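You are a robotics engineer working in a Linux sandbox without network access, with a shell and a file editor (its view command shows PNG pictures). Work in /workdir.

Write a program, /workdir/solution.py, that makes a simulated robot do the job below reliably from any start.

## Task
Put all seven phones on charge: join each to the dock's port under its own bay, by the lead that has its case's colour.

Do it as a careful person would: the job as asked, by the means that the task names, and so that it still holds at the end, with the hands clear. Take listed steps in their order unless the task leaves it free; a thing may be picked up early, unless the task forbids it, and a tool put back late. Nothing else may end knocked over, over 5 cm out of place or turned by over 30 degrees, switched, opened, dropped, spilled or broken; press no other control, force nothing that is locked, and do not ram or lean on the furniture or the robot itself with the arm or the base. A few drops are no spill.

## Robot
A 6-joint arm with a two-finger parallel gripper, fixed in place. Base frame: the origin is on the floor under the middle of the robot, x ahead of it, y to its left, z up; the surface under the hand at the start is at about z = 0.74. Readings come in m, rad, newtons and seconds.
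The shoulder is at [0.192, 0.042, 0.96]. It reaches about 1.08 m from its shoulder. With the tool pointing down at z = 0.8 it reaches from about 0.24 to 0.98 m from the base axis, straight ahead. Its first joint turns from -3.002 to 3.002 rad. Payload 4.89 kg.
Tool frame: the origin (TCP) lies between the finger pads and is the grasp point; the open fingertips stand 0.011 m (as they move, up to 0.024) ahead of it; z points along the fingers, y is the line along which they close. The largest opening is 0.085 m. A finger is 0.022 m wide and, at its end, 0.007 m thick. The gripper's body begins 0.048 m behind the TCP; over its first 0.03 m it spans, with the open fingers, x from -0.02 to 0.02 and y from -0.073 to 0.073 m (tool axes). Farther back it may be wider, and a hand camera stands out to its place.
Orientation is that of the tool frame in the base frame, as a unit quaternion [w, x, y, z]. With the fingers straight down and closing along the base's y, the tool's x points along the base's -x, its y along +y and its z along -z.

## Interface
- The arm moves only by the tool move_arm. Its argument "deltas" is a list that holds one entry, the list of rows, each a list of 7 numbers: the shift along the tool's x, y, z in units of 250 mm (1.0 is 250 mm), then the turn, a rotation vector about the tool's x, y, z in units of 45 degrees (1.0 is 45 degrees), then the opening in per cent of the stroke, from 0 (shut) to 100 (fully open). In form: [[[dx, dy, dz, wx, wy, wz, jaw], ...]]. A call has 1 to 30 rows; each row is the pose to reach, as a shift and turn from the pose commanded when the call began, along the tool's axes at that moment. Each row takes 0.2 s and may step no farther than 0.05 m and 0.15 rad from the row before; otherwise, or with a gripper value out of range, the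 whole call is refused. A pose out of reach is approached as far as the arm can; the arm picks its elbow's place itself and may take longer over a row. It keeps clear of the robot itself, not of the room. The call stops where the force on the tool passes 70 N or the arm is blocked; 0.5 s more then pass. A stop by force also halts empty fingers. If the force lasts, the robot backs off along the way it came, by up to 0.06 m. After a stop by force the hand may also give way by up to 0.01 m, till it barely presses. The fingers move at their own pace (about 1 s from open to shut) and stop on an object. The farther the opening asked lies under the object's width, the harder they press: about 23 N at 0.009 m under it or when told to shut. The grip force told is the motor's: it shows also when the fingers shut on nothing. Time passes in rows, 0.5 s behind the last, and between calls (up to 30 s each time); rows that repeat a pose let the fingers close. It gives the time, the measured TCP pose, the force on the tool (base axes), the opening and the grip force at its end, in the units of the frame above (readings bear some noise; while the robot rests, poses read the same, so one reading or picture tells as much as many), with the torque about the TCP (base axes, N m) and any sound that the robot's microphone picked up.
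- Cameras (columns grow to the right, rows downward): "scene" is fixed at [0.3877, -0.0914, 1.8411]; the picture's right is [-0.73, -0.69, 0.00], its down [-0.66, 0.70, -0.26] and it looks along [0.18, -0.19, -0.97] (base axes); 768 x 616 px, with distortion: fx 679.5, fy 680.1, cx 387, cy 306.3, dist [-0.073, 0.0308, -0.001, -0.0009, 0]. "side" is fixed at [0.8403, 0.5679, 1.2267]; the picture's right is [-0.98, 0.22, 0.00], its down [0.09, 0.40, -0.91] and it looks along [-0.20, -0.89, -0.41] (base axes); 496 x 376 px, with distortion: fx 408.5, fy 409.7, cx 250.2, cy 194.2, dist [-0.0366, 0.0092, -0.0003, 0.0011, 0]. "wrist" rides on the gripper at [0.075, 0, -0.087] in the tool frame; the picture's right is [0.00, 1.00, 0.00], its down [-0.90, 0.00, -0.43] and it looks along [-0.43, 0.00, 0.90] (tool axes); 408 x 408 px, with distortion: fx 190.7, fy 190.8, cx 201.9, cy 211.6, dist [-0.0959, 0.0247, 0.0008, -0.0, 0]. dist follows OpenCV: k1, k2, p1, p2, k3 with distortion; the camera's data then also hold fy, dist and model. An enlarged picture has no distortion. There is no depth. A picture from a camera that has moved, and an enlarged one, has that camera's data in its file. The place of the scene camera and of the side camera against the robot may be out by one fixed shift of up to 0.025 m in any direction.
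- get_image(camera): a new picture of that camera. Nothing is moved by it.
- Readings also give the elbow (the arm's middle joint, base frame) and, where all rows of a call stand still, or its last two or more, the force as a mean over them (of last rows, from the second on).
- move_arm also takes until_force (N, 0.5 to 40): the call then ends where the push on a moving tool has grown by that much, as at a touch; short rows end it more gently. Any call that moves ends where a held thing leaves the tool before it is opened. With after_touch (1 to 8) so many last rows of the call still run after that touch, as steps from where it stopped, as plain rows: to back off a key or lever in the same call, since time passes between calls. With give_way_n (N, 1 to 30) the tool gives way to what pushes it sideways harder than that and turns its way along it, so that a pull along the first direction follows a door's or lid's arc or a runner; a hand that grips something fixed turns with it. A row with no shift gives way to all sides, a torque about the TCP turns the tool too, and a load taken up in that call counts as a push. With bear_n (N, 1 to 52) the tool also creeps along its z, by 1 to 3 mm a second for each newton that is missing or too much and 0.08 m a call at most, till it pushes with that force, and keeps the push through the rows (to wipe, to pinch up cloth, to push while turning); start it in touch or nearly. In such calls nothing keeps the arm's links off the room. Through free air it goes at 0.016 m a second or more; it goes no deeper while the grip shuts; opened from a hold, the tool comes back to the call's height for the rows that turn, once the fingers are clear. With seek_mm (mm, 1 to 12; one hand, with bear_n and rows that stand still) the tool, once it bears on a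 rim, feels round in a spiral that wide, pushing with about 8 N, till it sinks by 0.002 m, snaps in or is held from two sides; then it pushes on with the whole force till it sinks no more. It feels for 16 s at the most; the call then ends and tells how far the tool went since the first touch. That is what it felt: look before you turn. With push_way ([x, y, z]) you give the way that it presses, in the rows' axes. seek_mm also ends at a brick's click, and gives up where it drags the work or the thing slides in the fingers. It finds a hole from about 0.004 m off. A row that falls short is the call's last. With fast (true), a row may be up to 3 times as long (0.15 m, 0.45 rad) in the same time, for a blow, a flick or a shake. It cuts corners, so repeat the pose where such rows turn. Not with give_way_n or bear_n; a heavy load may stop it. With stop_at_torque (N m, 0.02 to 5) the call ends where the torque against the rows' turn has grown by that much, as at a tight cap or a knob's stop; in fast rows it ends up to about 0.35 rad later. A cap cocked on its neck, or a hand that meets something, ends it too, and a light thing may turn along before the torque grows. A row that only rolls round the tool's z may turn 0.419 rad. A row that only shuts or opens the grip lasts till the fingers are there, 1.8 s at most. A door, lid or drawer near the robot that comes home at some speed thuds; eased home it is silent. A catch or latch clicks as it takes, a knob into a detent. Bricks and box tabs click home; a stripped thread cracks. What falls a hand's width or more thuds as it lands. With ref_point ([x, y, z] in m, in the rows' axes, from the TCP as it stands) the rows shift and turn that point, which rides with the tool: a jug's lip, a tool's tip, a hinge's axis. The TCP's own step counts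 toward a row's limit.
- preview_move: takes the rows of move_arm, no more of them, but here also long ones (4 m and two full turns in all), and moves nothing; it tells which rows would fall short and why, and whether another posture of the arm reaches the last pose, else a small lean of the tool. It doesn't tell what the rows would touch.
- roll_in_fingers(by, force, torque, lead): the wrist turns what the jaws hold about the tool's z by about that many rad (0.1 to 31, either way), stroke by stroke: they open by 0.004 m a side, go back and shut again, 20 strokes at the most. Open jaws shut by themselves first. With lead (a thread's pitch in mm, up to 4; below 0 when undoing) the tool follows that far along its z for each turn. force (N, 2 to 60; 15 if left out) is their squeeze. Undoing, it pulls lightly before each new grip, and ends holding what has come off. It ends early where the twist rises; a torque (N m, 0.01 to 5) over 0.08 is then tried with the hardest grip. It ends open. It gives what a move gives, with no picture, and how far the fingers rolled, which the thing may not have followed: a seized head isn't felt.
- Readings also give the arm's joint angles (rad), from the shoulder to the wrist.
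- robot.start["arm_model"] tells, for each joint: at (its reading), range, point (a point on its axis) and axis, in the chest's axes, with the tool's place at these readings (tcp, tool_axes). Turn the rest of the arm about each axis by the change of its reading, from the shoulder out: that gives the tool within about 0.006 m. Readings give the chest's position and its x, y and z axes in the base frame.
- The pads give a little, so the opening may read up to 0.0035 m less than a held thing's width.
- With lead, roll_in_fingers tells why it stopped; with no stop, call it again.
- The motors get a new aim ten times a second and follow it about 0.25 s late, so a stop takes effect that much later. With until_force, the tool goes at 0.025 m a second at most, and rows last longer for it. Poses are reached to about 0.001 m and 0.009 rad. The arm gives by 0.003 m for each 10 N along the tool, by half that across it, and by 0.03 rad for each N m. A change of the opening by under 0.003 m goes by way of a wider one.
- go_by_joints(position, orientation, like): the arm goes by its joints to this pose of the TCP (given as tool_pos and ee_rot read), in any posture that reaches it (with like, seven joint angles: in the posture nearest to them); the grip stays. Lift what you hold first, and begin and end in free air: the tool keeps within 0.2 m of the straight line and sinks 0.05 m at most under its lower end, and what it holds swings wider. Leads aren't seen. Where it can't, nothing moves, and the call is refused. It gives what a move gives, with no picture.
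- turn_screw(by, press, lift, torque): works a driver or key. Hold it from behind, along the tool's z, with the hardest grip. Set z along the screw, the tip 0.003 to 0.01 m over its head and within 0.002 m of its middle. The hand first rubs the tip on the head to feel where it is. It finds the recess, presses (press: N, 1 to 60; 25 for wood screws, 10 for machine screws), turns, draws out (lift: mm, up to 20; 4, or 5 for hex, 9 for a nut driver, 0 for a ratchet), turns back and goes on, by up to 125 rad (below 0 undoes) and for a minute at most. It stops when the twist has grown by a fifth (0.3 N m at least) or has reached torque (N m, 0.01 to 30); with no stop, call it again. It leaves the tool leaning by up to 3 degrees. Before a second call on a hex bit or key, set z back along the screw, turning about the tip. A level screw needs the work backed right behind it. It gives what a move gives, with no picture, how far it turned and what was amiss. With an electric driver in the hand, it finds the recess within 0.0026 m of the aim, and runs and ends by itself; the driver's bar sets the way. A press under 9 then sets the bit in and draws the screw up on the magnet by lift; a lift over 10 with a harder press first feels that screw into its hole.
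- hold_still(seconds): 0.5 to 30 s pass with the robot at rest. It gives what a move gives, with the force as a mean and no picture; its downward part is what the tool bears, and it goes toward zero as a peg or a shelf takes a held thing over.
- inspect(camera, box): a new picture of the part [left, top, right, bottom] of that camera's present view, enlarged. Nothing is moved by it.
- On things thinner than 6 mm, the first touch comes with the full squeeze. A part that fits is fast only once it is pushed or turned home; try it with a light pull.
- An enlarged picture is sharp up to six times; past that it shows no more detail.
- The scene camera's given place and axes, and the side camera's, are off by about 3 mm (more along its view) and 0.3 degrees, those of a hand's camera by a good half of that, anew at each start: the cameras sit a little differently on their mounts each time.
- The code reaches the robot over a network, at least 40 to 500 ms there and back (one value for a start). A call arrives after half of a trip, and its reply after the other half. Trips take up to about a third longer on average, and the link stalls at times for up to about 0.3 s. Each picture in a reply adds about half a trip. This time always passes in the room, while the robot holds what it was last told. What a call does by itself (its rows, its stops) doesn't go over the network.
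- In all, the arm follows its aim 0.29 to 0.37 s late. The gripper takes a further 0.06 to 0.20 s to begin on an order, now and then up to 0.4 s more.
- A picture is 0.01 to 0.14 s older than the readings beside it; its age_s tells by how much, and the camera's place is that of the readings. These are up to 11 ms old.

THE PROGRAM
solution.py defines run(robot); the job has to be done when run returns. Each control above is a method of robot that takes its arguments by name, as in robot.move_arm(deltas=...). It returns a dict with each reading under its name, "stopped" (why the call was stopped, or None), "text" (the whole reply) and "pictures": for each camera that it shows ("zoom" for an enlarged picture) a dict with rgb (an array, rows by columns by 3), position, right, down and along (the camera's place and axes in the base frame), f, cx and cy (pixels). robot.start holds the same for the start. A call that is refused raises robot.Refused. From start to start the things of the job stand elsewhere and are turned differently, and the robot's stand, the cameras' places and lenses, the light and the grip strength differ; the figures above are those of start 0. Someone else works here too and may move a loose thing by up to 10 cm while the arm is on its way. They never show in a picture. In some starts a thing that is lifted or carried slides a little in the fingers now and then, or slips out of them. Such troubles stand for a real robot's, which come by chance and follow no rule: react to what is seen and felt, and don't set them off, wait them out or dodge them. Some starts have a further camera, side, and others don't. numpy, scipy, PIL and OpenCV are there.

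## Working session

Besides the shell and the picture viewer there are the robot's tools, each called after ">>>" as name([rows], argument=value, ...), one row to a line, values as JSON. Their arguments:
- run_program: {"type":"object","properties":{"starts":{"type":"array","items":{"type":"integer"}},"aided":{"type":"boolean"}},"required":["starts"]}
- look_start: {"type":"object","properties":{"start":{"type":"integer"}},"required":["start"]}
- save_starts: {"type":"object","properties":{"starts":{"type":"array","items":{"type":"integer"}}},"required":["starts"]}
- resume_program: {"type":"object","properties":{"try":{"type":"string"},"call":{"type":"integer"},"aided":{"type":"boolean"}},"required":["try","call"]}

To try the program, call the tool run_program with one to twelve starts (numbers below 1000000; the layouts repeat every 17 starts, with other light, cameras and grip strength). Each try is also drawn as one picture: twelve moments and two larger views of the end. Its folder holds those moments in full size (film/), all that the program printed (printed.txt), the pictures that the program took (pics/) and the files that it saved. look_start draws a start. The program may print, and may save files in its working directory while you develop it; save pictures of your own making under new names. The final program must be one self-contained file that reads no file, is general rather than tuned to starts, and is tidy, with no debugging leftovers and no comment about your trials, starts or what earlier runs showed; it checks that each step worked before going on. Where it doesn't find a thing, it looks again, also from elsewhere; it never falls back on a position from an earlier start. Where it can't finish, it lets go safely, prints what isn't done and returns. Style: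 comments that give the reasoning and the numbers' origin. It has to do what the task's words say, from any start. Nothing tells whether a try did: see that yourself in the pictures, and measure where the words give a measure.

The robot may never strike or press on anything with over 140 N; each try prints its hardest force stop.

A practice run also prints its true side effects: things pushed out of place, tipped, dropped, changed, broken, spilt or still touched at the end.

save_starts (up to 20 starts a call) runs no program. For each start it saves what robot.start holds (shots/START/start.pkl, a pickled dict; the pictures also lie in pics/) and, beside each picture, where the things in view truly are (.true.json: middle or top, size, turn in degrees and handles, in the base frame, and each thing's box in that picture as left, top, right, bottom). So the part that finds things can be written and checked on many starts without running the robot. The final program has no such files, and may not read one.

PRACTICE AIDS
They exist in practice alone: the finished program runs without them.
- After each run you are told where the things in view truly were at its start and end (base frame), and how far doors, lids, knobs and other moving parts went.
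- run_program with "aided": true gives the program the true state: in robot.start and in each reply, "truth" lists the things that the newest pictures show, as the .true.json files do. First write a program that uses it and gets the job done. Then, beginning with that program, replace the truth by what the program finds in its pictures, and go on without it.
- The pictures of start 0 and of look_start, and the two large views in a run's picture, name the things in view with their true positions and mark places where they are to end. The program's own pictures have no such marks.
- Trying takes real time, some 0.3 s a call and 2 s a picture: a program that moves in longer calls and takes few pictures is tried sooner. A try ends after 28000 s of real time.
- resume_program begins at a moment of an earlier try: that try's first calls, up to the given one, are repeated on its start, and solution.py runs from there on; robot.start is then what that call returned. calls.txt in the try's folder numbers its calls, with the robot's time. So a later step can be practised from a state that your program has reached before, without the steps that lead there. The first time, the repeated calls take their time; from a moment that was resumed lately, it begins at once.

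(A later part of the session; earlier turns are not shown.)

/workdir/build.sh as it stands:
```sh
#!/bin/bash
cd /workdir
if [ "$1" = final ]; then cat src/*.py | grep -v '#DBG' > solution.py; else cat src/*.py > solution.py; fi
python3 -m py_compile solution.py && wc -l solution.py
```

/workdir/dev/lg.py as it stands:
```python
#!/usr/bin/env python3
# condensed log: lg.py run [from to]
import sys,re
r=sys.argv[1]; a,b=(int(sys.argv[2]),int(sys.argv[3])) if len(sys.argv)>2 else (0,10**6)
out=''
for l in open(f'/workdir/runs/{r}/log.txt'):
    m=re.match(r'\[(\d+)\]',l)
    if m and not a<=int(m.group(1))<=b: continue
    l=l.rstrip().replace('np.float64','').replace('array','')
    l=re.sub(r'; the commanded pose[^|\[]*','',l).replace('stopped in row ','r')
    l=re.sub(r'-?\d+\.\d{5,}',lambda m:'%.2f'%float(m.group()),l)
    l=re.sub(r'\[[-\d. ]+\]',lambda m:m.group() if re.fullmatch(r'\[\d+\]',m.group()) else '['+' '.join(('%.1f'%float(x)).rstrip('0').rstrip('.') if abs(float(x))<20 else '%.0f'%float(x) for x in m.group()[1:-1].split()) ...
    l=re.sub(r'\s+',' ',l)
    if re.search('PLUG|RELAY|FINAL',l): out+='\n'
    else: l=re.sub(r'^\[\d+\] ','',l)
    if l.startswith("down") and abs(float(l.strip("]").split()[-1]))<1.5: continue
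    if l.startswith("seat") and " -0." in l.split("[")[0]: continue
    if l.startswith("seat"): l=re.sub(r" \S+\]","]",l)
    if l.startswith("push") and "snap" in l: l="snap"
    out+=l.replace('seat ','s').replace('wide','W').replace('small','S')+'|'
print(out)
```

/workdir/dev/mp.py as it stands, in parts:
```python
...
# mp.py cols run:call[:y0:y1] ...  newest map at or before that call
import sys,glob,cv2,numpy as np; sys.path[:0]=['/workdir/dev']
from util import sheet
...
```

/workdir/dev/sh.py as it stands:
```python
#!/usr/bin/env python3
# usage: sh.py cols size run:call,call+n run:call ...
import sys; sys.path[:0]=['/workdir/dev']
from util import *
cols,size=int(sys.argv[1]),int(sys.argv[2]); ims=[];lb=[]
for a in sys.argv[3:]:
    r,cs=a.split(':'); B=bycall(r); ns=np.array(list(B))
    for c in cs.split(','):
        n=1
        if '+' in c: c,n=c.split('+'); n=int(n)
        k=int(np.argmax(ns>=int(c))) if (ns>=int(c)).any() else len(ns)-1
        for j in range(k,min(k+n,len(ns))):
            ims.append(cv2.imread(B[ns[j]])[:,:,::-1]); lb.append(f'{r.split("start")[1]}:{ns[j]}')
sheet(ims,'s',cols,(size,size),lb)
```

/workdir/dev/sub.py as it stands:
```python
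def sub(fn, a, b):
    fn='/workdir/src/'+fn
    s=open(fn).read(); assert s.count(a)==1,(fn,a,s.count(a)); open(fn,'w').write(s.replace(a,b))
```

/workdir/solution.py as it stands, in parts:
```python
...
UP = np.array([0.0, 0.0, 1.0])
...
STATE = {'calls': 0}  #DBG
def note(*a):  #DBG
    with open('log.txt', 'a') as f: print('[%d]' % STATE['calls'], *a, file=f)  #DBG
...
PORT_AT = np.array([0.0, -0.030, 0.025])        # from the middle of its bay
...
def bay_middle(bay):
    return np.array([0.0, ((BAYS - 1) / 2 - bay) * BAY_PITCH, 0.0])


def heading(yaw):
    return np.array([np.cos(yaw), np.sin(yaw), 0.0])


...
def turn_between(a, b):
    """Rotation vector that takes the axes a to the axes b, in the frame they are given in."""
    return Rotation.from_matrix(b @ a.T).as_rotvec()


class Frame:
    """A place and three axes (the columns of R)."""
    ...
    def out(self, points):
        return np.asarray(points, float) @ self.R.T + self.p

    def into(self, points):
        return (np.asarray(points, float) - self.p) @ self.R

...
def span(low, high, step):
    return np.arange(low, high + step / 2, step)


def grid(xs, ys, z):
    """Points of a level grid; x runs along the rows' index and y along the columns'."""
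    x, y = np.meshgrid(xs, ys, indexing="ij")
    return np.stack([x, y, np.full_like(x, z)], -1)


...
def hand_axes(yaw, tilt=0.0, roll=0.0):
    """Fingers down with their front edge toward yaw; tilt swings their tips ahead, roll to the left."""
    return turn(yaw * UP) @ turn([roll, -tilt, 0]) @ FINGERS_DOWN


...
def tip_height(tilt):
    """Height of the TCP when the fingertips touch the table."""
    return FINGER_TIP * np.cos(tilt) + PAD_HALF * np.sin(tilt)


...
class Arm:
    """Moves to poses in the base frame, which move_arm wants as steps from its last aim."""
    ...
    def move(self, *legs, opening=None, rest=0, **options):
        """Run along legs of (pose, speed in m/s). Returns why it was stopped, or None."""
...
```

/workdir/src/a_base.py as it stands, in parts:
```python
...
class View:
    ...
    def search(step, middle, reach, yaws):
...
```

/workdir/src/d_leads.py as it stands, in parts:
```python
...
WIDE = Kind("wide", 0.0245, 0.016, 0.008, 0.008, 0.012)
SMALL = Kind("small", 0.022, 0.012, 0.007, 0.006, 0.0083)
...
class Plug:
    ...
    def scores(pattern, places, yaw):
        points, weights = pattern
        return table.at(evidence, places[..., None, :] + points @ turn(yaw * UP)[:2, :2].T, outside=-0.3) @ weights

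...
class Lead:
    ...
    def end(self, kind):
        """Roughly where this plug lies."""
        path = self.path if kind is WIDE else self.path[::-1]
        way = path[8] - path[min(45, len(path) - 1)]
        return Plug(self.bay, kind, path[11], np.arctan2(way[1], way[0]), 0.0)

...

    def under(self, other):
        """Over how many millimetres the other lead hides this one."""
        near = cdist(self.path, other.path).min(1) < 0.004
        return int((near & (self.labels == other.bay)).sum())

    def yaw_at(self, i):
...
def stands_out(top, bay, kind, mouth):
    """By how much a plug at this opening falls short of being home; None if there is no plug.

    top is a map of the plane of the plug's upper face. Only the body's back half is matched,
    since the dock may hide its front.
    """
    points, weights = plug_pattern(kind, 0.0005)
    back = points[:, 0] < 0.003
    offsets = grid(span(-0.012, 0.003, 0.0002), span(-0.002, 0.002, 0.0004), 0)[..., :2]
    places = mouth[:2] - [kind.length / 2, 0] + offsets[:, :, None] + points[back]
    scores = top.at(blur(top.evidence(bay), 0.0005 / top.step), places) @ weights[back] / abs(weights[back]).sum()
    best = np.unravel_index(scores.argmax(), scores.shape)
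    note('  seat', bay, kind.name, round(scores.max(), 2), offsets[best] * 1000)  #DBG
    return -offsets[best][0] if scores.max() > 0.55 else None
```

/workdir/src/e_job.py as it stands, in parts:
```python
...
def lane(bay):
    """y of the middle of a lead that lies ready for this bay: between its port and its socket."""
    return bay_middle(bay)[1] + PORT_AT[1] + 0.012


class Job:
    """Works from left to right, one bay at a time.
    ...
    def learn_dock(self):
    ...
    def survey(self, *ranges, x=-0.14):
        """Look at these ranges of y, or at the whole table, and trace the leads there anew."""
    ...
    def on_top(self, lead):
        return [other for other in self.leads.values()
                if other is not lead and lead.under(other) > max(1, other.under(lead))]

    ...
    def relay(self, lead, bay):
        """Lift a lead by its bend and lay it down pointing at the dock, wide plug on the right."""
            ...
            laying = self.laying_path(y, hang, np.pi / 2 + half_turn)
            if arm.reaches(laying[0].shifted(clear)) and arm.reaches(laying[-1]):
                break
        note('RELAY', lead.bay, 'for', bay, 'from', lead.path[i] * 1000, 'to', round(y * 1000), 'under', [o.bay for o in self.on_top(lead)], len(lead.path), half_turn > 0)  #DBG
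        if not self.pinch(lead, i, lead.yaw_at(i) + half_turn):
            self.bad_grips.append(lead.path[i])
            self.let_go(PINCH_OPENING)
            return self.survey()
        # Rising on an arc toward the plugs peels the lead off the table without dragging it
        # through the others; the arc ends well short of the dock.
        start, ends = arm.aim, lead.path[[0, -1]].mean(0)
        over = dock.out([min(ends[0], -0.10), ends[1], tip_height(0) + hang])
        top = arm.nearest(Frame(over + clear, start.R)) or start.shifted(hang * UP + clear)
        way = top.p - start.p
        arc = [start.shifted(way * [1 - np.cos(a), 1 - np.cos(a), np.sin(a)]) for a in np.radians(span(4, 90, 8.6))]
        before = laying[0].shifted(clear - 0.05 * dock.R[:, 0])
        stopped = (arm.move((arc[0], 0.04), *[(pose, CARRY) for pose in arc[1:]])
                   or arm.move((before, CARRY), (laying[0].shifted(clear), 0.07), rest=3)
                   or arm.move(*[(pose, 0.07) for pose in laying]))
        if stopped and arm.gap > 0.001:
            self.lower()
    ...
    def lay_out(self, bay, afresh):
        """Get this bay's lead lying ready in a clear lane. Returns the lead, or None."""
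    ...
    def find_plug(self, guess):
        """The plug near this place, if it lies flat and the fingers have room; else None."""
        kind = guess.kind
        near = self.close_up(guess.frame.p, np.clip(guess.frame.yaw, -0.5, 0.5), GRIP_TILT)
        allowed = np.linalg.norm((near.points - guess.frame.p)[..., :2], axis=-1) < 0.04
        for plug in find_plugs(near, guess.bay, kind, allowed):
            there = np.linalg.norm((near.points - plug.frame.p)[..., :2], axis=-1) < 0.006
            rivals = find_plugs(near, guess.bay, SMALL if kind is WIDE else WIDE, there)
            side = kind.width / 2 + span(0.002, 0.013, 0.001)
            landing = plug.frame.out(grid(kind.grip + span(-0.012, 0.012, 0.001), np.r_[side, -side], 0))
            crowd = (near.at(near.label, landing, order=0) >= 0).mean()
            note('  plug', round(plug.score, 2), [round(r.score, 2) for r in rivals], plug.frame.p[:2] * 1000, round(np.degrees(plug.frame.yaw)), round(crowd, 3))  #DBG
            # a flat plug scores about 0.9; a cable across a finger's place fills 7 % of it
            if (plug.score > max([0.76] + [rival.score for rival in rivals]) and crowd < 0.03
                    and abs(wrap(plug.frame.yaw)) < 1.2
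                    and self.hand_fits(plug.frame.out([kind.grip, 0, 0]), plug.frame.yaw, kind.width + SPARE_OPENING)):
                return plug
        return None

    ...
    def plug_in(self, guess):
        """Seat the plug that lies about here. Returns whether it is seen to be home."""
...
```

View /workdir/v/s.png

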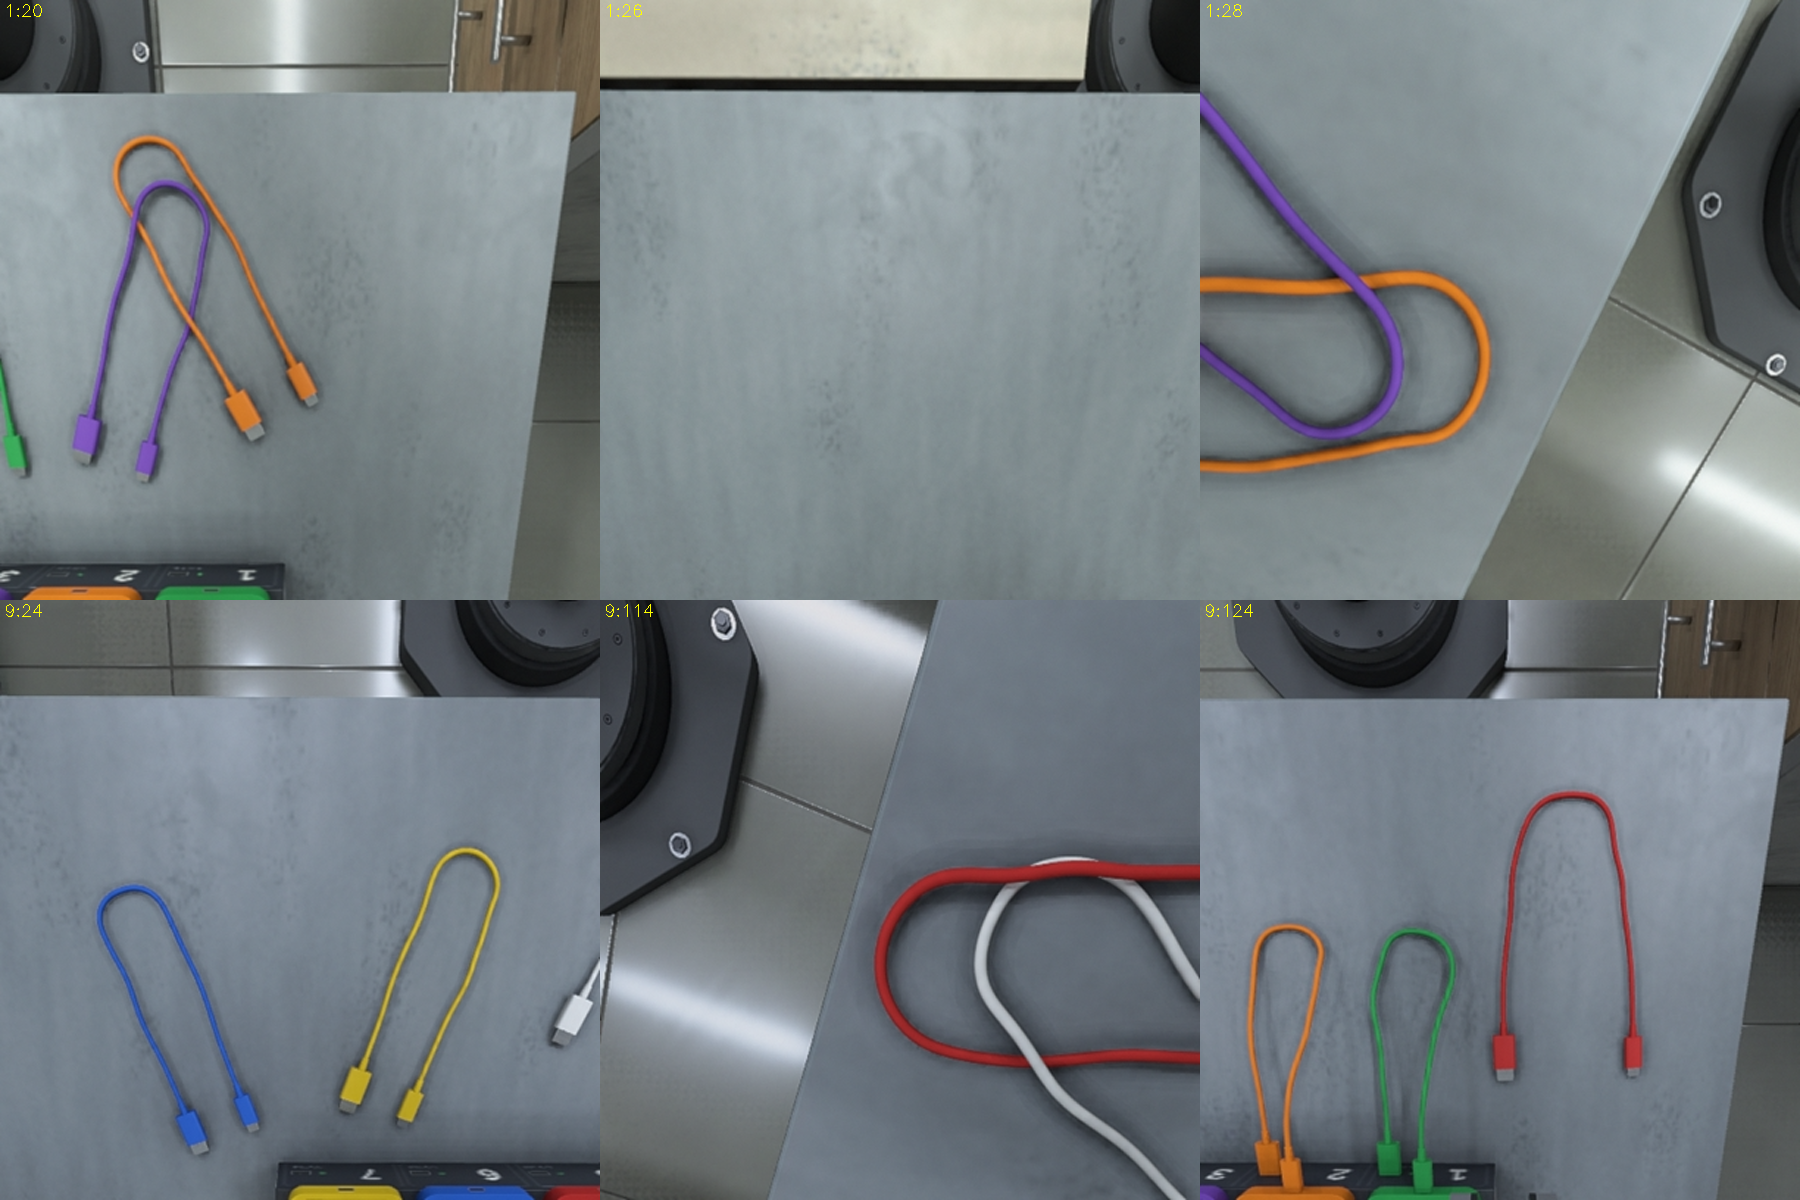

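```bash
cd /workdir && python3 - <<'E'
import sys; sys.path[:0]=['/workdir/dev']
from sub import sub
f='d_leads.py'
sub(f,'''    def under(self, other):
        """Over how many millimetres the other lead hides this one."""
        near = cdist(self.path, other.path).min(1) < 0.004
        return int((near & (self.labels == other.bay)).sum())
''','''    def under(self, other):
        """The points of its path at which the other lead hides it."""
        return self.path[(cdist(self.path, other.path).min(1) < 0.004) & (self.labels == other.bay)]
''')
sub(f,'''    return -offsets[best][0] if scores.max() > 0.55 else None''','''    # a seated plug scores about 0.9, and its body lies 1.3 mm into the opening's frame
    return 0.0013 - offsets[best][0] if scores.max() > 0.55 else None''')
sub(f,'offsets = grid(span(-0.012, 0.003, 0.0002)','offsets = grid(span(-0.011, 0.004, 0.0002)')
f='e_job.py'
sub(f,'lead.under(other) > max(1, other.under(lead))]','len(lead.under(other)) > max(1, len(other.under(lead)))]')
sub(f,'''    """y of the middle of a lead that lies ready for this bay: between its port and its socket."""
    return bay_middle(bay)[1] + PORT_AT[1] + 0.012
''','''    """y of the middle of a lead that lies ready for this bay.

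    Seating the wide plug shoves the small one some 2 cm to the left; from here it then lies
    midway between its own wide plug and that of the bay before.
    """
    return bay_middle(bay)[1] + PORT_AT[1] - 0.010
''')
sub(f,'''        # Rising on an arc toward the plugs peels the lead off the table without dragging it
        # through the others; the arc ends well short of the dock.
        start, ends = arm.aim, lead.path[[0, -1]].mean(0)
        over = dock.out([min(ends[0], -0.10), ends[1], tip_height(0) + hang])
''','''        # Rising on an arc toward the plugs peels the lead off the table without dragging it.
        # Where it is woven under another, the arc ends over that crossing: it then slides
        # out there and doesn't roll the other over. Either way it stays well off the dock.
        crossings = np.vstack([lead.under(other) for other in self.leads.values() if other is not lead] + [np.zeros((0, 2))])
        start, x, y_top = arm.aim, *(crossings if len(crossings) > 1 else lead.path[[0, -1]]).mean(0)
        note('  cross', len(crossings), np.array([x, y_top]) * 1000)  #DBG
        over = dock.out([min(x, -0.10), y_top, tip_height(0) + hang])
''')
sub(f,'''axis=-1) < 0.04
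''','''axis=-1) < 0.045
''')
E
./build.sh; cat >> solution.py <<'E'

def probe(robot):
    arm = Arm(robot); out = open('probe.txt', 'w')
    arm.move((Frame([0.36, -0.36, 1.0], hand_axes(-0.785)), 0.2))
    for bearing in range(-110, 40, 20):
        for z in (0.764, 0.86, 0.98):
            for dy in (-135, -90, -45, 0, 45, 90, 135):
                b = np.radians(bearing); R = hand_axes(b + np.radians(dy))
                path = [Frame(0.5 * heading((b - 0.785) / 2) + UP, hand_axes((b + np.radians(dy) - 0.785) / 2))] + [Frame(r * heading(b) + z * UP, R) for r in [0.5] + list(span(0.2, 0.44, 0.02)[::-1])]
                s = arm.aim
                rows = [[*(s.into(f.p) / 0.25), *(s.R.T @ turn_between(s.R, f.R) / (np.pi / 4)), 15] for f in path]
                try: t = robot.preview_move(deltas=[np.round(rows, 6).tolist()])['text']
                except robot.Refused as e: t = 'REFUSED ' + str(e)
                print(bearing, z, dy, repr(t), file=out, flush=True)

def run(robot):
    if np.allclose(robot.start['tool_pos'], [0.58, -0.13, 1.07], atol=0.011): return probe(robot)
    job = Job(robot); STATE['release'] = 12
    job.learn_dock(); job.survey()
    plain = job.laying_path
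    def flipped(y, hang, yaw): return plain(y, hang, yaw + np.pi)
    for bay, twice in ((0, False), (2, True)):
        lead = job.lay_out(bay, False)
        if lead is None: continue
        job.laying_path = flipped; job.relay(lead, bay); job.laying_path = plain
        if twice: job.relay(job.leads[bay], bay)
        lead = job.leads[bay]
        job.plug_in(lead.end(WIDE))
        job.survey((lane(bay) - .05, lane(bay) + .05))
        job.plug_in(lead.end(SMALL))
    job.survey()
E
```

```text
1300 solution.py
```

>>> run_program(starts=[0,1,6,10])

```text
start 0: the program ran to its end; ended at 548 s after 189 calls; force stops 0; side effects: none; picture: runs/015_start0/film.png
truly, at the start (base frame, m): green charging lead middle [0.671, -0.1, 0.742]; green wide plug middle [0.675, -0.203, 0.744], turned -166.0 degrees; green small plug middle [0.717, -0.192, 0.743], turned -166.0 degrees; orange charging lead middle [0.709, 0.063, 0.743]; orange wide plug middle [0.736, -0.037, 0.744], turned -152.0 degrees; orange small plug middle [0.776, -0.017, 0.743], turned -152.0 degrees; purple charging lead middle [0.73, -0.04, 0.742]; purple wide plug middle [0.79, -0.125, 0.744], turned -132.0 degrees; purple small plug middle [0.82, -0.092, 0.743], turned -132.0 degrees; white charging lead middle [0.467, -0.225, 0.743]; white wide plug middle [0.498, -0.324, 0.744], turned -150.0 degrees; white small plug middle [0.536, -0.302, 0.743], turned -150.0 degrees; red charging lead middle [0.502, -0.169, 0.743]; red wide plug middle [0.587, -0.228, 0.744], turned -113.0 degrees; red small plug middle [0.604, -0.188, 0.743], turned -113.0 degrees; blue charging lead middle [0.331, -0.397, 0.744]
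truly, at the end (base frame, m): green charging lead middle [0.77, -0.063, 0.769]; green wide plug middle [0.827, -0.142, 0.764], turned 45.0 degrees; green small plug middle [0.847, -0.12, 0.799], turned 45.0 degrees; orange charging lead middle [0.753, 0.082, 0.742]; orange wide plug middle [0.83, -0.007, 0.744], turned -133.0 degrees; orange small plug middle [0.847, 0.07, 0.743], turned -120.0 degrees; purple charging lead middle [0.647, -0.183, 0.765]; purple wide plug middle [0.702, -0.267, 0.764], turned -135.0 degrees; purple small plug middle [0.722, -0.245, 0.799], turned -135.0 degrees; white charging lead middle [0.466, -0.225, 0.742]; white wide plug middle [0.498, -0.324, 0.744], turned -153.0 degrees; white small plug middle [0.536, -0.299, 0.743], turned -150.0 degrees; red charging lead middle [0.196, -0.564, 0.742]; red wide plug middle [0.24, -0.662, 0.744], turned -137.0 degrees; red small plug middle [0.295, -0.607, 0.743], turned -133.0 degrees; blue charging lead middle [0.331, -0.397, 0.744]

start 1: the program ran to its end; ended at 498 s after 189 calls; force stops 0; side effects: none; picture: runs/015_start1/film.png
truly, at the start (base frame, m): green charging lead middle [0.498, -0.152, 0.742]; green wide plug middle [0.556, -0.237, 0.744], turned -133.0 degrees; green small plug middle [0.586, -0.205, 0.743], turned -133.0 degrees; orange charging lead middle [0.595, -0.017, 0.743]; orange wide plug middle [0.685, -0.068, 0.744], turned -107.0 degrees; orange small plug middle [0.699, -0.025, 0.743], turned -107.0 degrees; purple charging lead middle [0.593, -0.06, 0.743]; purple wide plug middle [0.615, -0.16, 0.744], turned -154.0 degrees; purple small plug middle [0.655, -0.142, 0.743], turned -154.0 degrees; white charging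 lead middle [0.338, -0.298, 0.742]; white wide plug middle [0.41, -0.373, 0.744], turned -124.0 degrees; white small plug middle [0.434, -0.336, 0.743], turned -124.0 degrees; red charging lead middle [0.434, -0.259, 0.742]; red wide plug middle [0.505, -0.334, 0.744], turned -124.0 degrees; red small plug middle [0.529, -0.298, 0.743], turned -124.0 degrees; blue charging lead middle [0.207, -0.428, 0.742]
truly, at the end (base frame, m): green charging lead middle [0.664, -0.099, 0.77]; green wide plug middle [0.721, -0.178, 0.764], turned 45.0 degrees; green small plug middle [0.741, -0.155, 0.799], turned 45.0 degrees; orange charging lead middle [0.668, 0.027, 0.742]; orange wide plug middle [0.716, -0.069, 0.744], turned -132.0 degrees; orange small plug middle [0.762, -0.018, 0.743], turned -139.0 degrees; purple charging lead middle [0.452, -0.184, 0.742]; purple wide plug middle [0.491, -0.258, 0.744], turned -100.0 degrees; purple small plug middle [0.56, -0.23, 0.743], turned -133.0 degrees; white charging lead middle [0.338, -0.298, 0.742]; white wide plug middle [0.41, -0.373, 0.744], turned -124.0 degrees; white small plug middle [0.434, -0.336, 0.743], turned -124.0 degrees; red charging lead middle [0.084, -0.605, 0.742]; red wide plug middle [0.134, -0.698, 0.744], turned -131.0 degrees; red small plug middle [0.181, -0.646, 0.743], turned -135.0 degrees; blue charging lead middle [0.21, -0.426, 0.742]

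start 6: the program ran to its end; ended at 67 s after 169 calls; force stops 0; side effects: none; picture: runs/015_start6/film.png
truly, at the start (base frame, m): green charging lead middle [0.652, -0.14, 0.742]; green wide plug middle [0.68, -0.242, 0.744], turned -153.0 degrees; green small plug middle [0.716, -0.216, 0.743], turned -154.0 degrees; orange charging lead middle [0.731, -0.001, 0.742]; orange wide plug middle [0.809, -0.069, 0.744], turned -119.0 degrees; orange small plug middle [0.83, -0.03, 0.743], turned -119.0 degrees; purple charging lead middle [0.667, -0.06, 0.742]; purple wide plug middle [0.715, -0.147, 0.744], turned -138.0 degrees; purple small plug middle [0.746, -0.129, 0.743], turned -138.0 degrees; white charging lead middle [0.501, -0.212, 0.743]; white wide plug middle [0.543, -0.307, 0.745], turned -145.0 degrees; white small plug middle [0.578, -0.28, 0.743], turned -143.0 degrees; red charging lead middle [0.541, -0.301, 0.743]; red wide plug middle [0.615, -0.374, 0.744], turned -124.0 degrees; red small plug middle [0.637, -0.336, 0.743], turned -125.0 degrees; blue charging lead middle [0.299, -0.459, 0.742]
truly, at the end (base frame, m): green charging lead middle [0.652, -0.14, 0.742]; green wide plug middle [0.68, -0.242, 0.744], turned -153.0 degrees; green small plug middle [0.716, -0.216, 0.743], turned -154.0 degrees; orange charging lead middle [0.731, -0.001, 0.742]; orange wide plug middle [0.809, -0.069, 0.744], turned -119.0 degrees; orange small plug middle [0.83, -0.03, 0.743], turned -119.0 degrees; purple charging lead middle [0.667, -0.06, 0.742]; purple wide plug middle [0.715, -0.147, 0.744], turned -138.0 degrees; purple small plug middle [0.746, -0.129, 0.743], turned -138.0 degrees; white charging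 lead middle [0.501, -0.212, 0.743]; white wide plug middle [0.543, -0.307, 0.745], turned -145.0 degrees; white small plug middle [0.578, -0.28, 0.743], turned -143.0 degrees; red charging lead middle [0.541, -0.301, 0.743]; red wide plug middle [0.615, -0.374, 0.744], turned -124.0 degrees; red small plug middle [0.637, -0.336, 0.743], turned -125.0 degrees; blue charging lead middle [0.299, -0.459, 0.742]

start 10: the program ran to its end; ended at 500 s after 197 calls; force stops 0; side effects: none; picture: runs/015_start10/film.png
truly, at the start (base frame, m): green charging lead middle [0.618, -0.124, 0.742]; green wide plug middle [0.657, -0.22, 0.744], turned -146.0 degrees; green small plug middle [0.693, -0.195, 0.743], turned -146.0 degrees; orange charging lead middle [0.7, 0.002, 0.742]; orange wide plug middle [0.78, -0.063, 0.744], turned -117.0 degrees; orange small plug middle [0.8, -0.023, 0.743], turned -117.0 degrees; purple charging lead middle [0.741, -0.106, 0.742]; purple wide plug middle [0.833, -0.154, 0.744], turned -105.0 degrees; purple small plug middle [0.844, -0.111, 0.743], turned -105.0 degrees; white charging lead middle [0.475, -0.251, 0.743]; white wide plug middle [0.557, -0.314, 0.744], turned -115.0 degrees; white small plug middle [0.575, -0.274, 0.744], turned -116.0 degrees; red charging lead middle [0.55, -0.256, 0.742]; red wide plug middle [0.623, -0.329, 0.744], turned -122.0 degrees; red small plug middle [0.647, -0.292, 0.743], turned -122.0 degrees; blue charging lead middle [0.368, -0.408, 0.743]
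truly, at the end (base frame, m): green charging lead middle [0.785, -0.102, 0.749]; green wide plug middle [0.863, -0.178, 0.764], turned 45.0 degrees; green small plug middle [0.824, -0.188, 0.743], turned 39.0 degrees; orange charging lead middle [0.26, -0.469, 0.742]; orange wide plug middle [0.22, -0.562, 0.744], turned 177.0 degrees; orange small plug middle [0.342, -0.564, 0.743], turned -145.0 degrees; purple charging lead middle [0.658, -0.218, 0.748]; purple wide plug middle [0.738, -0.302, 0.764], turned -135.0 degrees; purple small plug middle [0.744, -0.24, 0.743], turned -131.0 degrees; white charging lead middle [0.181, -0.618, 0.742]; white wide plug middle [0.202, -0.712, 0.744], turned -146.0 degrees; white small plug middle [0.269, -0.691, 0.743], turned -136.0 degrees; red charging lead middle [0.456, -0.326, 0.743]; red wide plug middle [0.503, -0.422, 0.744], turned -132.0 degrees; red small plug middle [0.554, -0.369, 0.743], turned -135.0 degrees; blue charging lead middle [0.368, -0.408, 0.743]
```

```bash
cd /workdir; for s in 0 1 10; do echo == $s; python3 dev/lg.py 015_start$s | cut -c1-250 | tail -n +2; done; head -8 runs/015_start6/probe.txt | cut -c1-700
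```

```text
== 0
[26] RELAY 1 for 0 from [-283 331] to 340 under [] 385 False|cable 24 0.76 [-0.1 0.4]|pinch 0.0032|cross 0 [-133 260]|laid [-105 -9 0] [-148 58 18] 381 [-41 61]|
[38] RELAY 2 for 0 from [-217 238] to -410 under [] 385 False|cable 0 0.82 [-1.2 -0]|pinch 0.003|cross 0 [-40 243]|laid [-56 -29 1] [-59 42 -1] 385 [-32 42]|
[53] RELAY 0 for 0 from [-205 189] to 224 under [] 381 False|cable 0 0.82 [-1 0.6]|pinch 0.0029|cross 0 [-54 101]|laid [-91 -27 8] [-92 32 -3] 381 [-33 33]|
[65] RELAY 0 for 0 from [-253 223] to 224 under [] 381 False|cable 0 0.82 [-1.2 0]|pinch 0.0033|cross 0 [-82 227]|laid [-92 29 -6] [-95 -38 0] 377 [-38 34]|
[78] PLUG 0 W [-92 253]|plug 0.92 [(0.75)] [-92 255] -4 0.0|grip 0.016 5|snap|s0 W 0.92 [1]|
[91] PLUG 0 S [-95 186]|plug 0.91 [(0.75)] [-64 164] -21 0.0|grip 0.0124 5|snap|s0 W 0.92 [1.2]|s0 S 0.91 [1.6]|
[102] RELAY 4 for 2 from [-283 -41] to -510 under [] 385 False|cable 0 0.8 [0.4 0.1]|pinch 0.0025|cross 4 [-228 -47]|laid [-59 -38 -1] [-60 39 1] 381 [-38 39]|
[117] RELAY 2 for 2 from [-220 -415] to 48 under [] 385 True|cable 0 0.82 [-1.6 -0.2]|pinch 0.0035|cross 0 [-48 -400]|laid [-96 -39 0] [-93 30 -6] 381 [-39 36]|
[131] RELAY 2 for 2 from [-255 51] to 48 under [] 381 False|cable 0 0.81 [-1.2 0.1]|pinch 0.003|cross 0 [-84 43]|laid [-89 36 1] [-88 -32 4] 385 [-37 37]|
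[144] RELAY 2 for 2 from [-251 47] to 48 under [] 385 False|cable 0 0.83 [-1.6 -0]|pinch 0.0032|cross 0 [-79 49]|laid [-91 -33 7] [-94 36 -0] 385 [-38 37]|
[157] PLUG 2 W [-91 15.2]|plug 0.92 [(0.75)] [-93 13.8] 4 0.0|grip 0.016 5|snap|s2 W 0.91 [1]|
[170] PLUG 2 S [-94 84]|plug 0.91 [(0.75)] [-59 110] 6 0.0|grip 0.0122 5|snap|s2 W 0.92 [1.2]|s2 S 0.91 [1.8]|
== 1
[26] RELAY 1 for 0 from [-270 224] to 340 under [] 385 False|cable 0 0.83 [-1.1 -0.5]|pinch 0.0027|cross 3 [-231 221]|laid [-90 -30 8] [-96 35 -5] 385 [-35 39]|
[38] RELAY 2 for 0 from [-137 200] to -420 under [] 185 True|cable -33 0.88 [0.5 1.5]|pinch 0.0015|cross 0 [-171 201]|laid [-263 -25 -28] [-119 38 -17] 381 [-31 108]|
[54] RELAY 0 for 0 from [-250 92] to 224 under [] 381 False|cable 0 0.81 [-0.8 -0.1]|pinch 0.0025|cross 0 [-76 100]|laid [-96 -35 0] [-97 37 0] 377 [-35 37]|
[66] RELAY 0 for 0 from [-255 224] to 224 under [] 377 False|cable 0 0.82 [-0.8 -0]|pinch 0.0026|cross 0 [-86 225]|laid [-89 31 -8] [-89 -30 4] 381 [-32 35]|
[79] PLUG 0 W [-89 255]|plug 0.92 [(0.74)] [-90 258] -2 0.0|grip 0.016 5|snap|s0 W 0.91 [1.2]|
[92] PLUG 0 S [-89 194]|plug 0.91 [(0.76)] [-56 172] -16 0.0|grip 0.0123 5|snap|s0 W 0.92 [1]|s0 S 0.91 [1.4]|
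[103] RELAY 4 for 2 from [-222 -39] to -520 under [] 385 True|cable 0 0.79 [-0.4 -0.1]|pinch 0.0028|cross 0 [-47 -7]|laid [-58 -31 1] [-60 41 1] 385 [-33 44]|
[118] RELAY 2 for 2 from [-280 -312] to 48 under [] 381 False|cable 0 0.84 [0 -0]|pinch 0.0029|cross 0 [-182 -418]|laid [-116 -30 39] [-90 36 4] 385 [-64 39]|
[133] RELAY 2 for 2 from [-257 46] to 48 under [] 385 False|cable 0 0.83 [-0.4 0.1]|pinch 0.0031|cross 0 [-95 57]|laid [-122 -34 36] [-93 27 0] 381 [-65 29]|
[145] RELAY 2 for 2 from [-259 50] to 48 under [] 381 False|cable 0 0.83 [-0.8 0.1]|pinch 0.0027|cross 0 [-98 48]|laid [-113 -31 32] [-88 30 0] 385 [-64 30]|
[157] RELAY 2 for 2 from [-255 47] to 48 under [] 385 False|cable 0 0.83 [-0.8 0.1]|pinch 0.003|cross 0 [-91 48]|laid [-122 -33 35] [-91 25 -0] 381 [-64 29]|
[169] RELAY 2 for 2 from [-259 53] to 48 under [] 381 False|cable 0 0.83 [-0.4 0.1]|pinch 0.0029|cross 0 [-97 47]|laid [-116 -35 36] [-89 36 5] 385 [-67 37]|
== 10
[26] RELAY 1 for 0 from [-277 214] to -400 under [] 381 True|cable -45 0.82 [0.2 -0.4]|pinch 0.0026|cross 0 [-150 283]|laid [-193 -90 -51] [-105 -5 -7] 385 [-99 49]|
[41] RELAY 2 for 0 from [-205 163] to 330 under [] 385 False|cable 0 0.82 [-0.7 -0.3]|pinch 0.0028|cross 0 [-50 251]|laid [-88 -25 9] [-93 39 -1] 389 [-32 39]|
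[55] RELAY 0 for 0 from [-284 112] to 224 under [] 377 False|cable 0 0.81 [-0.8 0.1]|pinch 0.0028|cross 0 [-114 78]|laid [-94 -38 0] [-93 34 0] 377 [-38 34]|
[67] RELAY 0 for 0 from [-252 223] to 224 under [] 377 False|cable 0 0.82 [-0.4 0]|pinch 0.0029|cross 0 [-83 222]|laid [-87 25 -7] [-85 -9 0] 381 [-19 31]|
[80] PLUG 0 W [-87 249]|plug 0.92 [(0.75)] [-89 250] -3 0.0|grip 0.016 5|snap|s0 W 0.92 [1]|
[93] PLUG 0 S [-85 215]|plug 0.46 [(0.55)] [-43 203] 158 0.108|
[95] RELAY 3 for 2 from [-292 -114] to -560 under [] 377 True|cable 0 -0.18 [-1.5 -0.6]|
[107] RELAY 3 for 2 from [-278 -128] to -560 under [] 377 True|cable -21 0.69 [-0.4 -1.1]|pinch 0.0026|cross 0 [-129 -57]|laid [-98 -48 -7] [-69 13 -1] 381 [-48 38]|
[122] RELAY 4 for 2 from [-240 -58] to -160 under [] 381 False|cable 0 0.78 [-0.8 -0.2]|pinch 0.0027|cross 0 [-69 -19.1]|laid [-94 -33 0] [-94 41 0] 381 [-34 41]|
[134] RELAY 2 for 2 from [-255 327] to 48 under [] 385 False|cable 0 0.82 [-0.8 -0.1]|pinch 0.0031|cross 0 [-82 339]|laid [-98 -32 1] [-91 25 -3] 385 [-34 32]|
[148] RELAY 2 for 2 from [-259 52] to 48 under [] 385 False|cable 0 0.81 [-0.4 0.1]|pinch 0.003|cross 0 [-84 46]|laid [-89 19 -6] [-93 -37 1] 385 [-37 28]|
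[161] RELAY 2 for 2 from [-254 52] to 48 under [] 385 True|cable 0 0.82 [-0.8 0]|pinch 0.0031|cross 0 [-81 40]|laid [-87 -23 3] [-95 35 -0] 385 [-29 37]|
[174] PLUG 2 W [-87 25]|plug 0.92 [(0.75)] [-89 25] 6 0.0|grip 0.016 5|snap|s2 W 0.92 [1.2]|
[187] PLUG 2 S [-95 83]|plug 0.58 [(0.5)] [-63 107] 170 0.01|
-110 0.764 -135 "would fall short: row 2, 3, 4, 5, 6, 7, 8, 9, 10, 11, 12, 13, 14, 15 (row 2: the arm would meet the robot's body; short by 0.208 m and 2.583 rad; no clear posture reaches the last pose from here)"
-110 0.764 -90 "would fall short: row 2, 3, 4, 5, 6, 7, 8, 9, 10, 11, 12, 13, 14, 15 (row 2: the arm would meet the robot's body; short by 0.205 m and 0.768 rad; no clear posture reaches the last pose from here)"
-110 0.764 -45 "would fall short: row 2, 3, 4, 5, 6, 7, 8, 9, 10, 11, 12, 13, 14, 15 (row 2: the arm would meet the robot's body; short by 0.209 m and 0.559 rad; no clear posture reaches the last pose from here)"
-110 0.764 0 "would fall short: row 2, 3, 4, 5, 6, 7, 8, 9, 10, 11, 12, 13, 14, 15 (row 2: the arm would meet the robot's body; short by 0.208 m and 0.314 rad; no clear posture reaches the last pose from here)"
-110 0.764 45 "would fall short: row 2, 3, 4, 5, 6, 7, 8, 9, 10, 11, 12, 13, 14, 15 (row 2: the arm would meet the robot's body; short by 0.208 m and 0.105 rad; no clear posture reaches the last pose from here)"
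-110 0.764 90 "would fall short: row 2, 3, 4, 5, 6, 7, 8, 9, 10, 11, 12, 13, 14, 15 (row 2: the arm would meet the robot's body; short by 0.208 m and 0.122 rad; no clear posture reaches the last pose from here)"
-110 0.764 135 "would fall short: row 2, 3, 4, 5, 6, 7, 8, 9, 10, 11, 12, 13, 14, 15 (row 2: the arm would meet the robot's body; short by 0.208 m and 0.332 rad; no clear posture reaches the last pose from here)"
-110 0.86 -135 "would fall short: row 2, 3, 4, 5, 6, 7, 8, 9, 10, 11, 12, 13, 14, 15 (row 2: the arm would meet the robot's body; short by 0.177 m and 2.583 rad; no clear posture reaches the last pose from here)"
```

```bash
cd /workdir && python3 - <<'E'
import re,collections
T=collections.defaultdict(dict)
for l in open('runs/015_start6/probe.txt'):
    b,z,dy,t=l.split(' ',3)
    m=re.search(r'short: row ([\d, ]+) \(row \d+: ([^;]*);',t)
    if not m: v='ok'
    else:
        rows=[int(x) for x in m.group(1).split(',')]
        r=[.5,.5]+[.44-.02*k for k in range(13)]
        v='%.2f%s'%(r[rows[0]-1],'B' if 'body' in m.group(2) else 'j'+m.group(2).split()[1])+('' if rows[-1]==15 and len(rows)==16-rows[0] else '*')
    T[(int(b),float(z))][int(dy)]=v
for k,v in T.items(): print(k,*['%-8s'%x for x in v.values()])
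E
python3 - <<'E'
import pickle,sys,numpy as np
sys.path[:0]=['/workdir','/workdir/dev']
D=pickle.load(open('/workdir/dev/docks.pkl','rb')); print(type(D), (D if not isinstance(D,dict) else {k:v for k,v in list(D.items())[:17]}))
E
```

```text
(-110, 0.764) 0.50B    0.50B    0.50B    0.50B    0.50B    0.50B    0.50B   
(-110, 0.86) 0.50B    0.50B    0.50B    0.50B    0.50B    0.50B    0.50B   
(-110, 0.98) 0.50B    0.50B    0.50B    0.50B    0.50B    0.50B    0.50B   
(-90, 0.764) 0.50j6   0.50B    0.50B    0.50B    0.50B    0.50B    0.50B   
(-90, 0.86) 0.50j6   0.44B    0.44B    0.44B    0.44B    0.44B    0.44B   
(-90, 0.98) 0.50j6   0.44B    0.44B    0.44B    0.44B    0.44B    0.44B   
(-70, 0.764) 0.30B    0.30B    0.28B    0.28B    0.28B    0.30B    0.28j6  
(-70, 0.86) 0.22B    0.22B    0.22B    0.20B    0.20B    0.20B    0.28j6  
(-70, 0.98) 0.20B    ok       ok       0.20B    0.20B    ok       0.28j6  
(-50, 0.764) 0.30B    0.32B    0.30B    0.30B    0.30B    0.32B    0.30B   
(-50, 0.86) 0.22B    0.24B    0.24B    0.22B    0.22B    0.24B    0.28j6  
(-50, 0.98) 0.22B    0.20B    0.20B    0.20B    0.22B    0.20B    0.28j6  
(-30, 0.764) 0.32B    0.32B    0.32B    0.32B    0.30B    0.32B    0.32B   
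(-30, 0.86) 0.24B    0.24B    0.26B    0.24B    0.24B    0.24B    0.28j6  
(-30, 0.98) 0.24B    0.22B    0.20B    0.22B    0.24B    0.22B    0.28j6  
(-10, 0.764) 0.32B    0.32B    0.32B    0.32B    0.32B    0.32B    0.32B   
(-10, 0.86) 0.26B    0.26B    0.28B    0.26B    0.26B    0.26B    0.26j6  
(-10, 0.98) 0.24B    0.22B    0.22B    0.24B    0.24B    0.22B    0.26j6  
(10, 0.764) 0.32B    0.32B    0.32B    0.32B    0.32B    0.32B    0.50j6  
(10, 0.86) 0.26B    0.26B    0.28B    0.26B    0.26B    0.26B    0.50j6  
(10, 0.98) 0.24B    0.24B    0.22B    0.24B    0.24B    0.24B    0.50j6  
(30, 0.764) 0.32B    0.32B    0.32B    0.32B    0.32B    0.32B    0.50j6  
(30, 0.86) 0.24B    0.24B    0.26B    0.26B    0.24B    0.24B    0.50j6  
(30, 0.98) 0.24B    0.22B    0.20B    0.22B    0.24B    0.22B    0.50j6  
<class 'dict'> {0: (array([ 0.66166082, -0.30952589,  0.74      ]), np.float64(-0.7766715171374766)), 1: (array([ 0.55718821, -0.3559604 ,  0.74      ]), np.float64(-0.7941248096574198)), 2: (array([ 0.7409522 , -0.35269652,  0.74      ]), np.float64(-0.7679448708775048)), 3: (array([ 0.60783299, -0.34655183,  0.74      ]), np.float64(-0.7766715171374766)), 4: (array([ 0.67602747, -0.40113911,  0.74      ]), np.float64(-0.7853981633974483)), 5: (array([ 0.61506293, -0.3491814 ,  0.74      ]), np.float64(-0.7941248096574198)), 6: (array([ 0.7168522 , -0.35166541,  0.74      ]), np.float64(-0.7853981633974483)), 7: (array([ 0.72742332, -0.38689756,  0.74      ]), np.float64(-0.7766715171374766)), 8: (array([ 0.73319664, -0.39247326,  0.74      ]), np.float64(-0.7853981633974483)), 9: (array([ 0.45334188, -0.60870387,  0.74      ]), np.float64(-0.7853981633974483)), 10: (array([ 0.69634955, -0.34993899,  0.74      ]), np.float64(-0.7853981633974483)), 11: (array([ 0.63615623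, -0.34324766,  0.74      ]), np.float64(-0.7853981633974483)), 12: (array([ 0.6168214 , -0.45525034,  0.74      ]), np.float64(-0.7853981633974483)), 13: (array([ 0.73549187, -0.39586109,  0.74      ]), np.float64(-0.7853981633974484)), 14: (array([ 0.64633415, -0.40173146,  0.74      ]), np.float64(-0.7766715171374766)), 15: (array([ 0.69539451, -0.41991363,  0.74      ]), np.float64(-0.7941248096574198)), 16: (array([ 0.60583678, -0.38889051,  0.74      ]), np.float64(-0.7853981633974483))}
```

```bash
cd /workdir && python3 dev/sh.py 4 450 015_start1:36+3 015_start10:26+2,93,187,95
```

```text
(no output)
```

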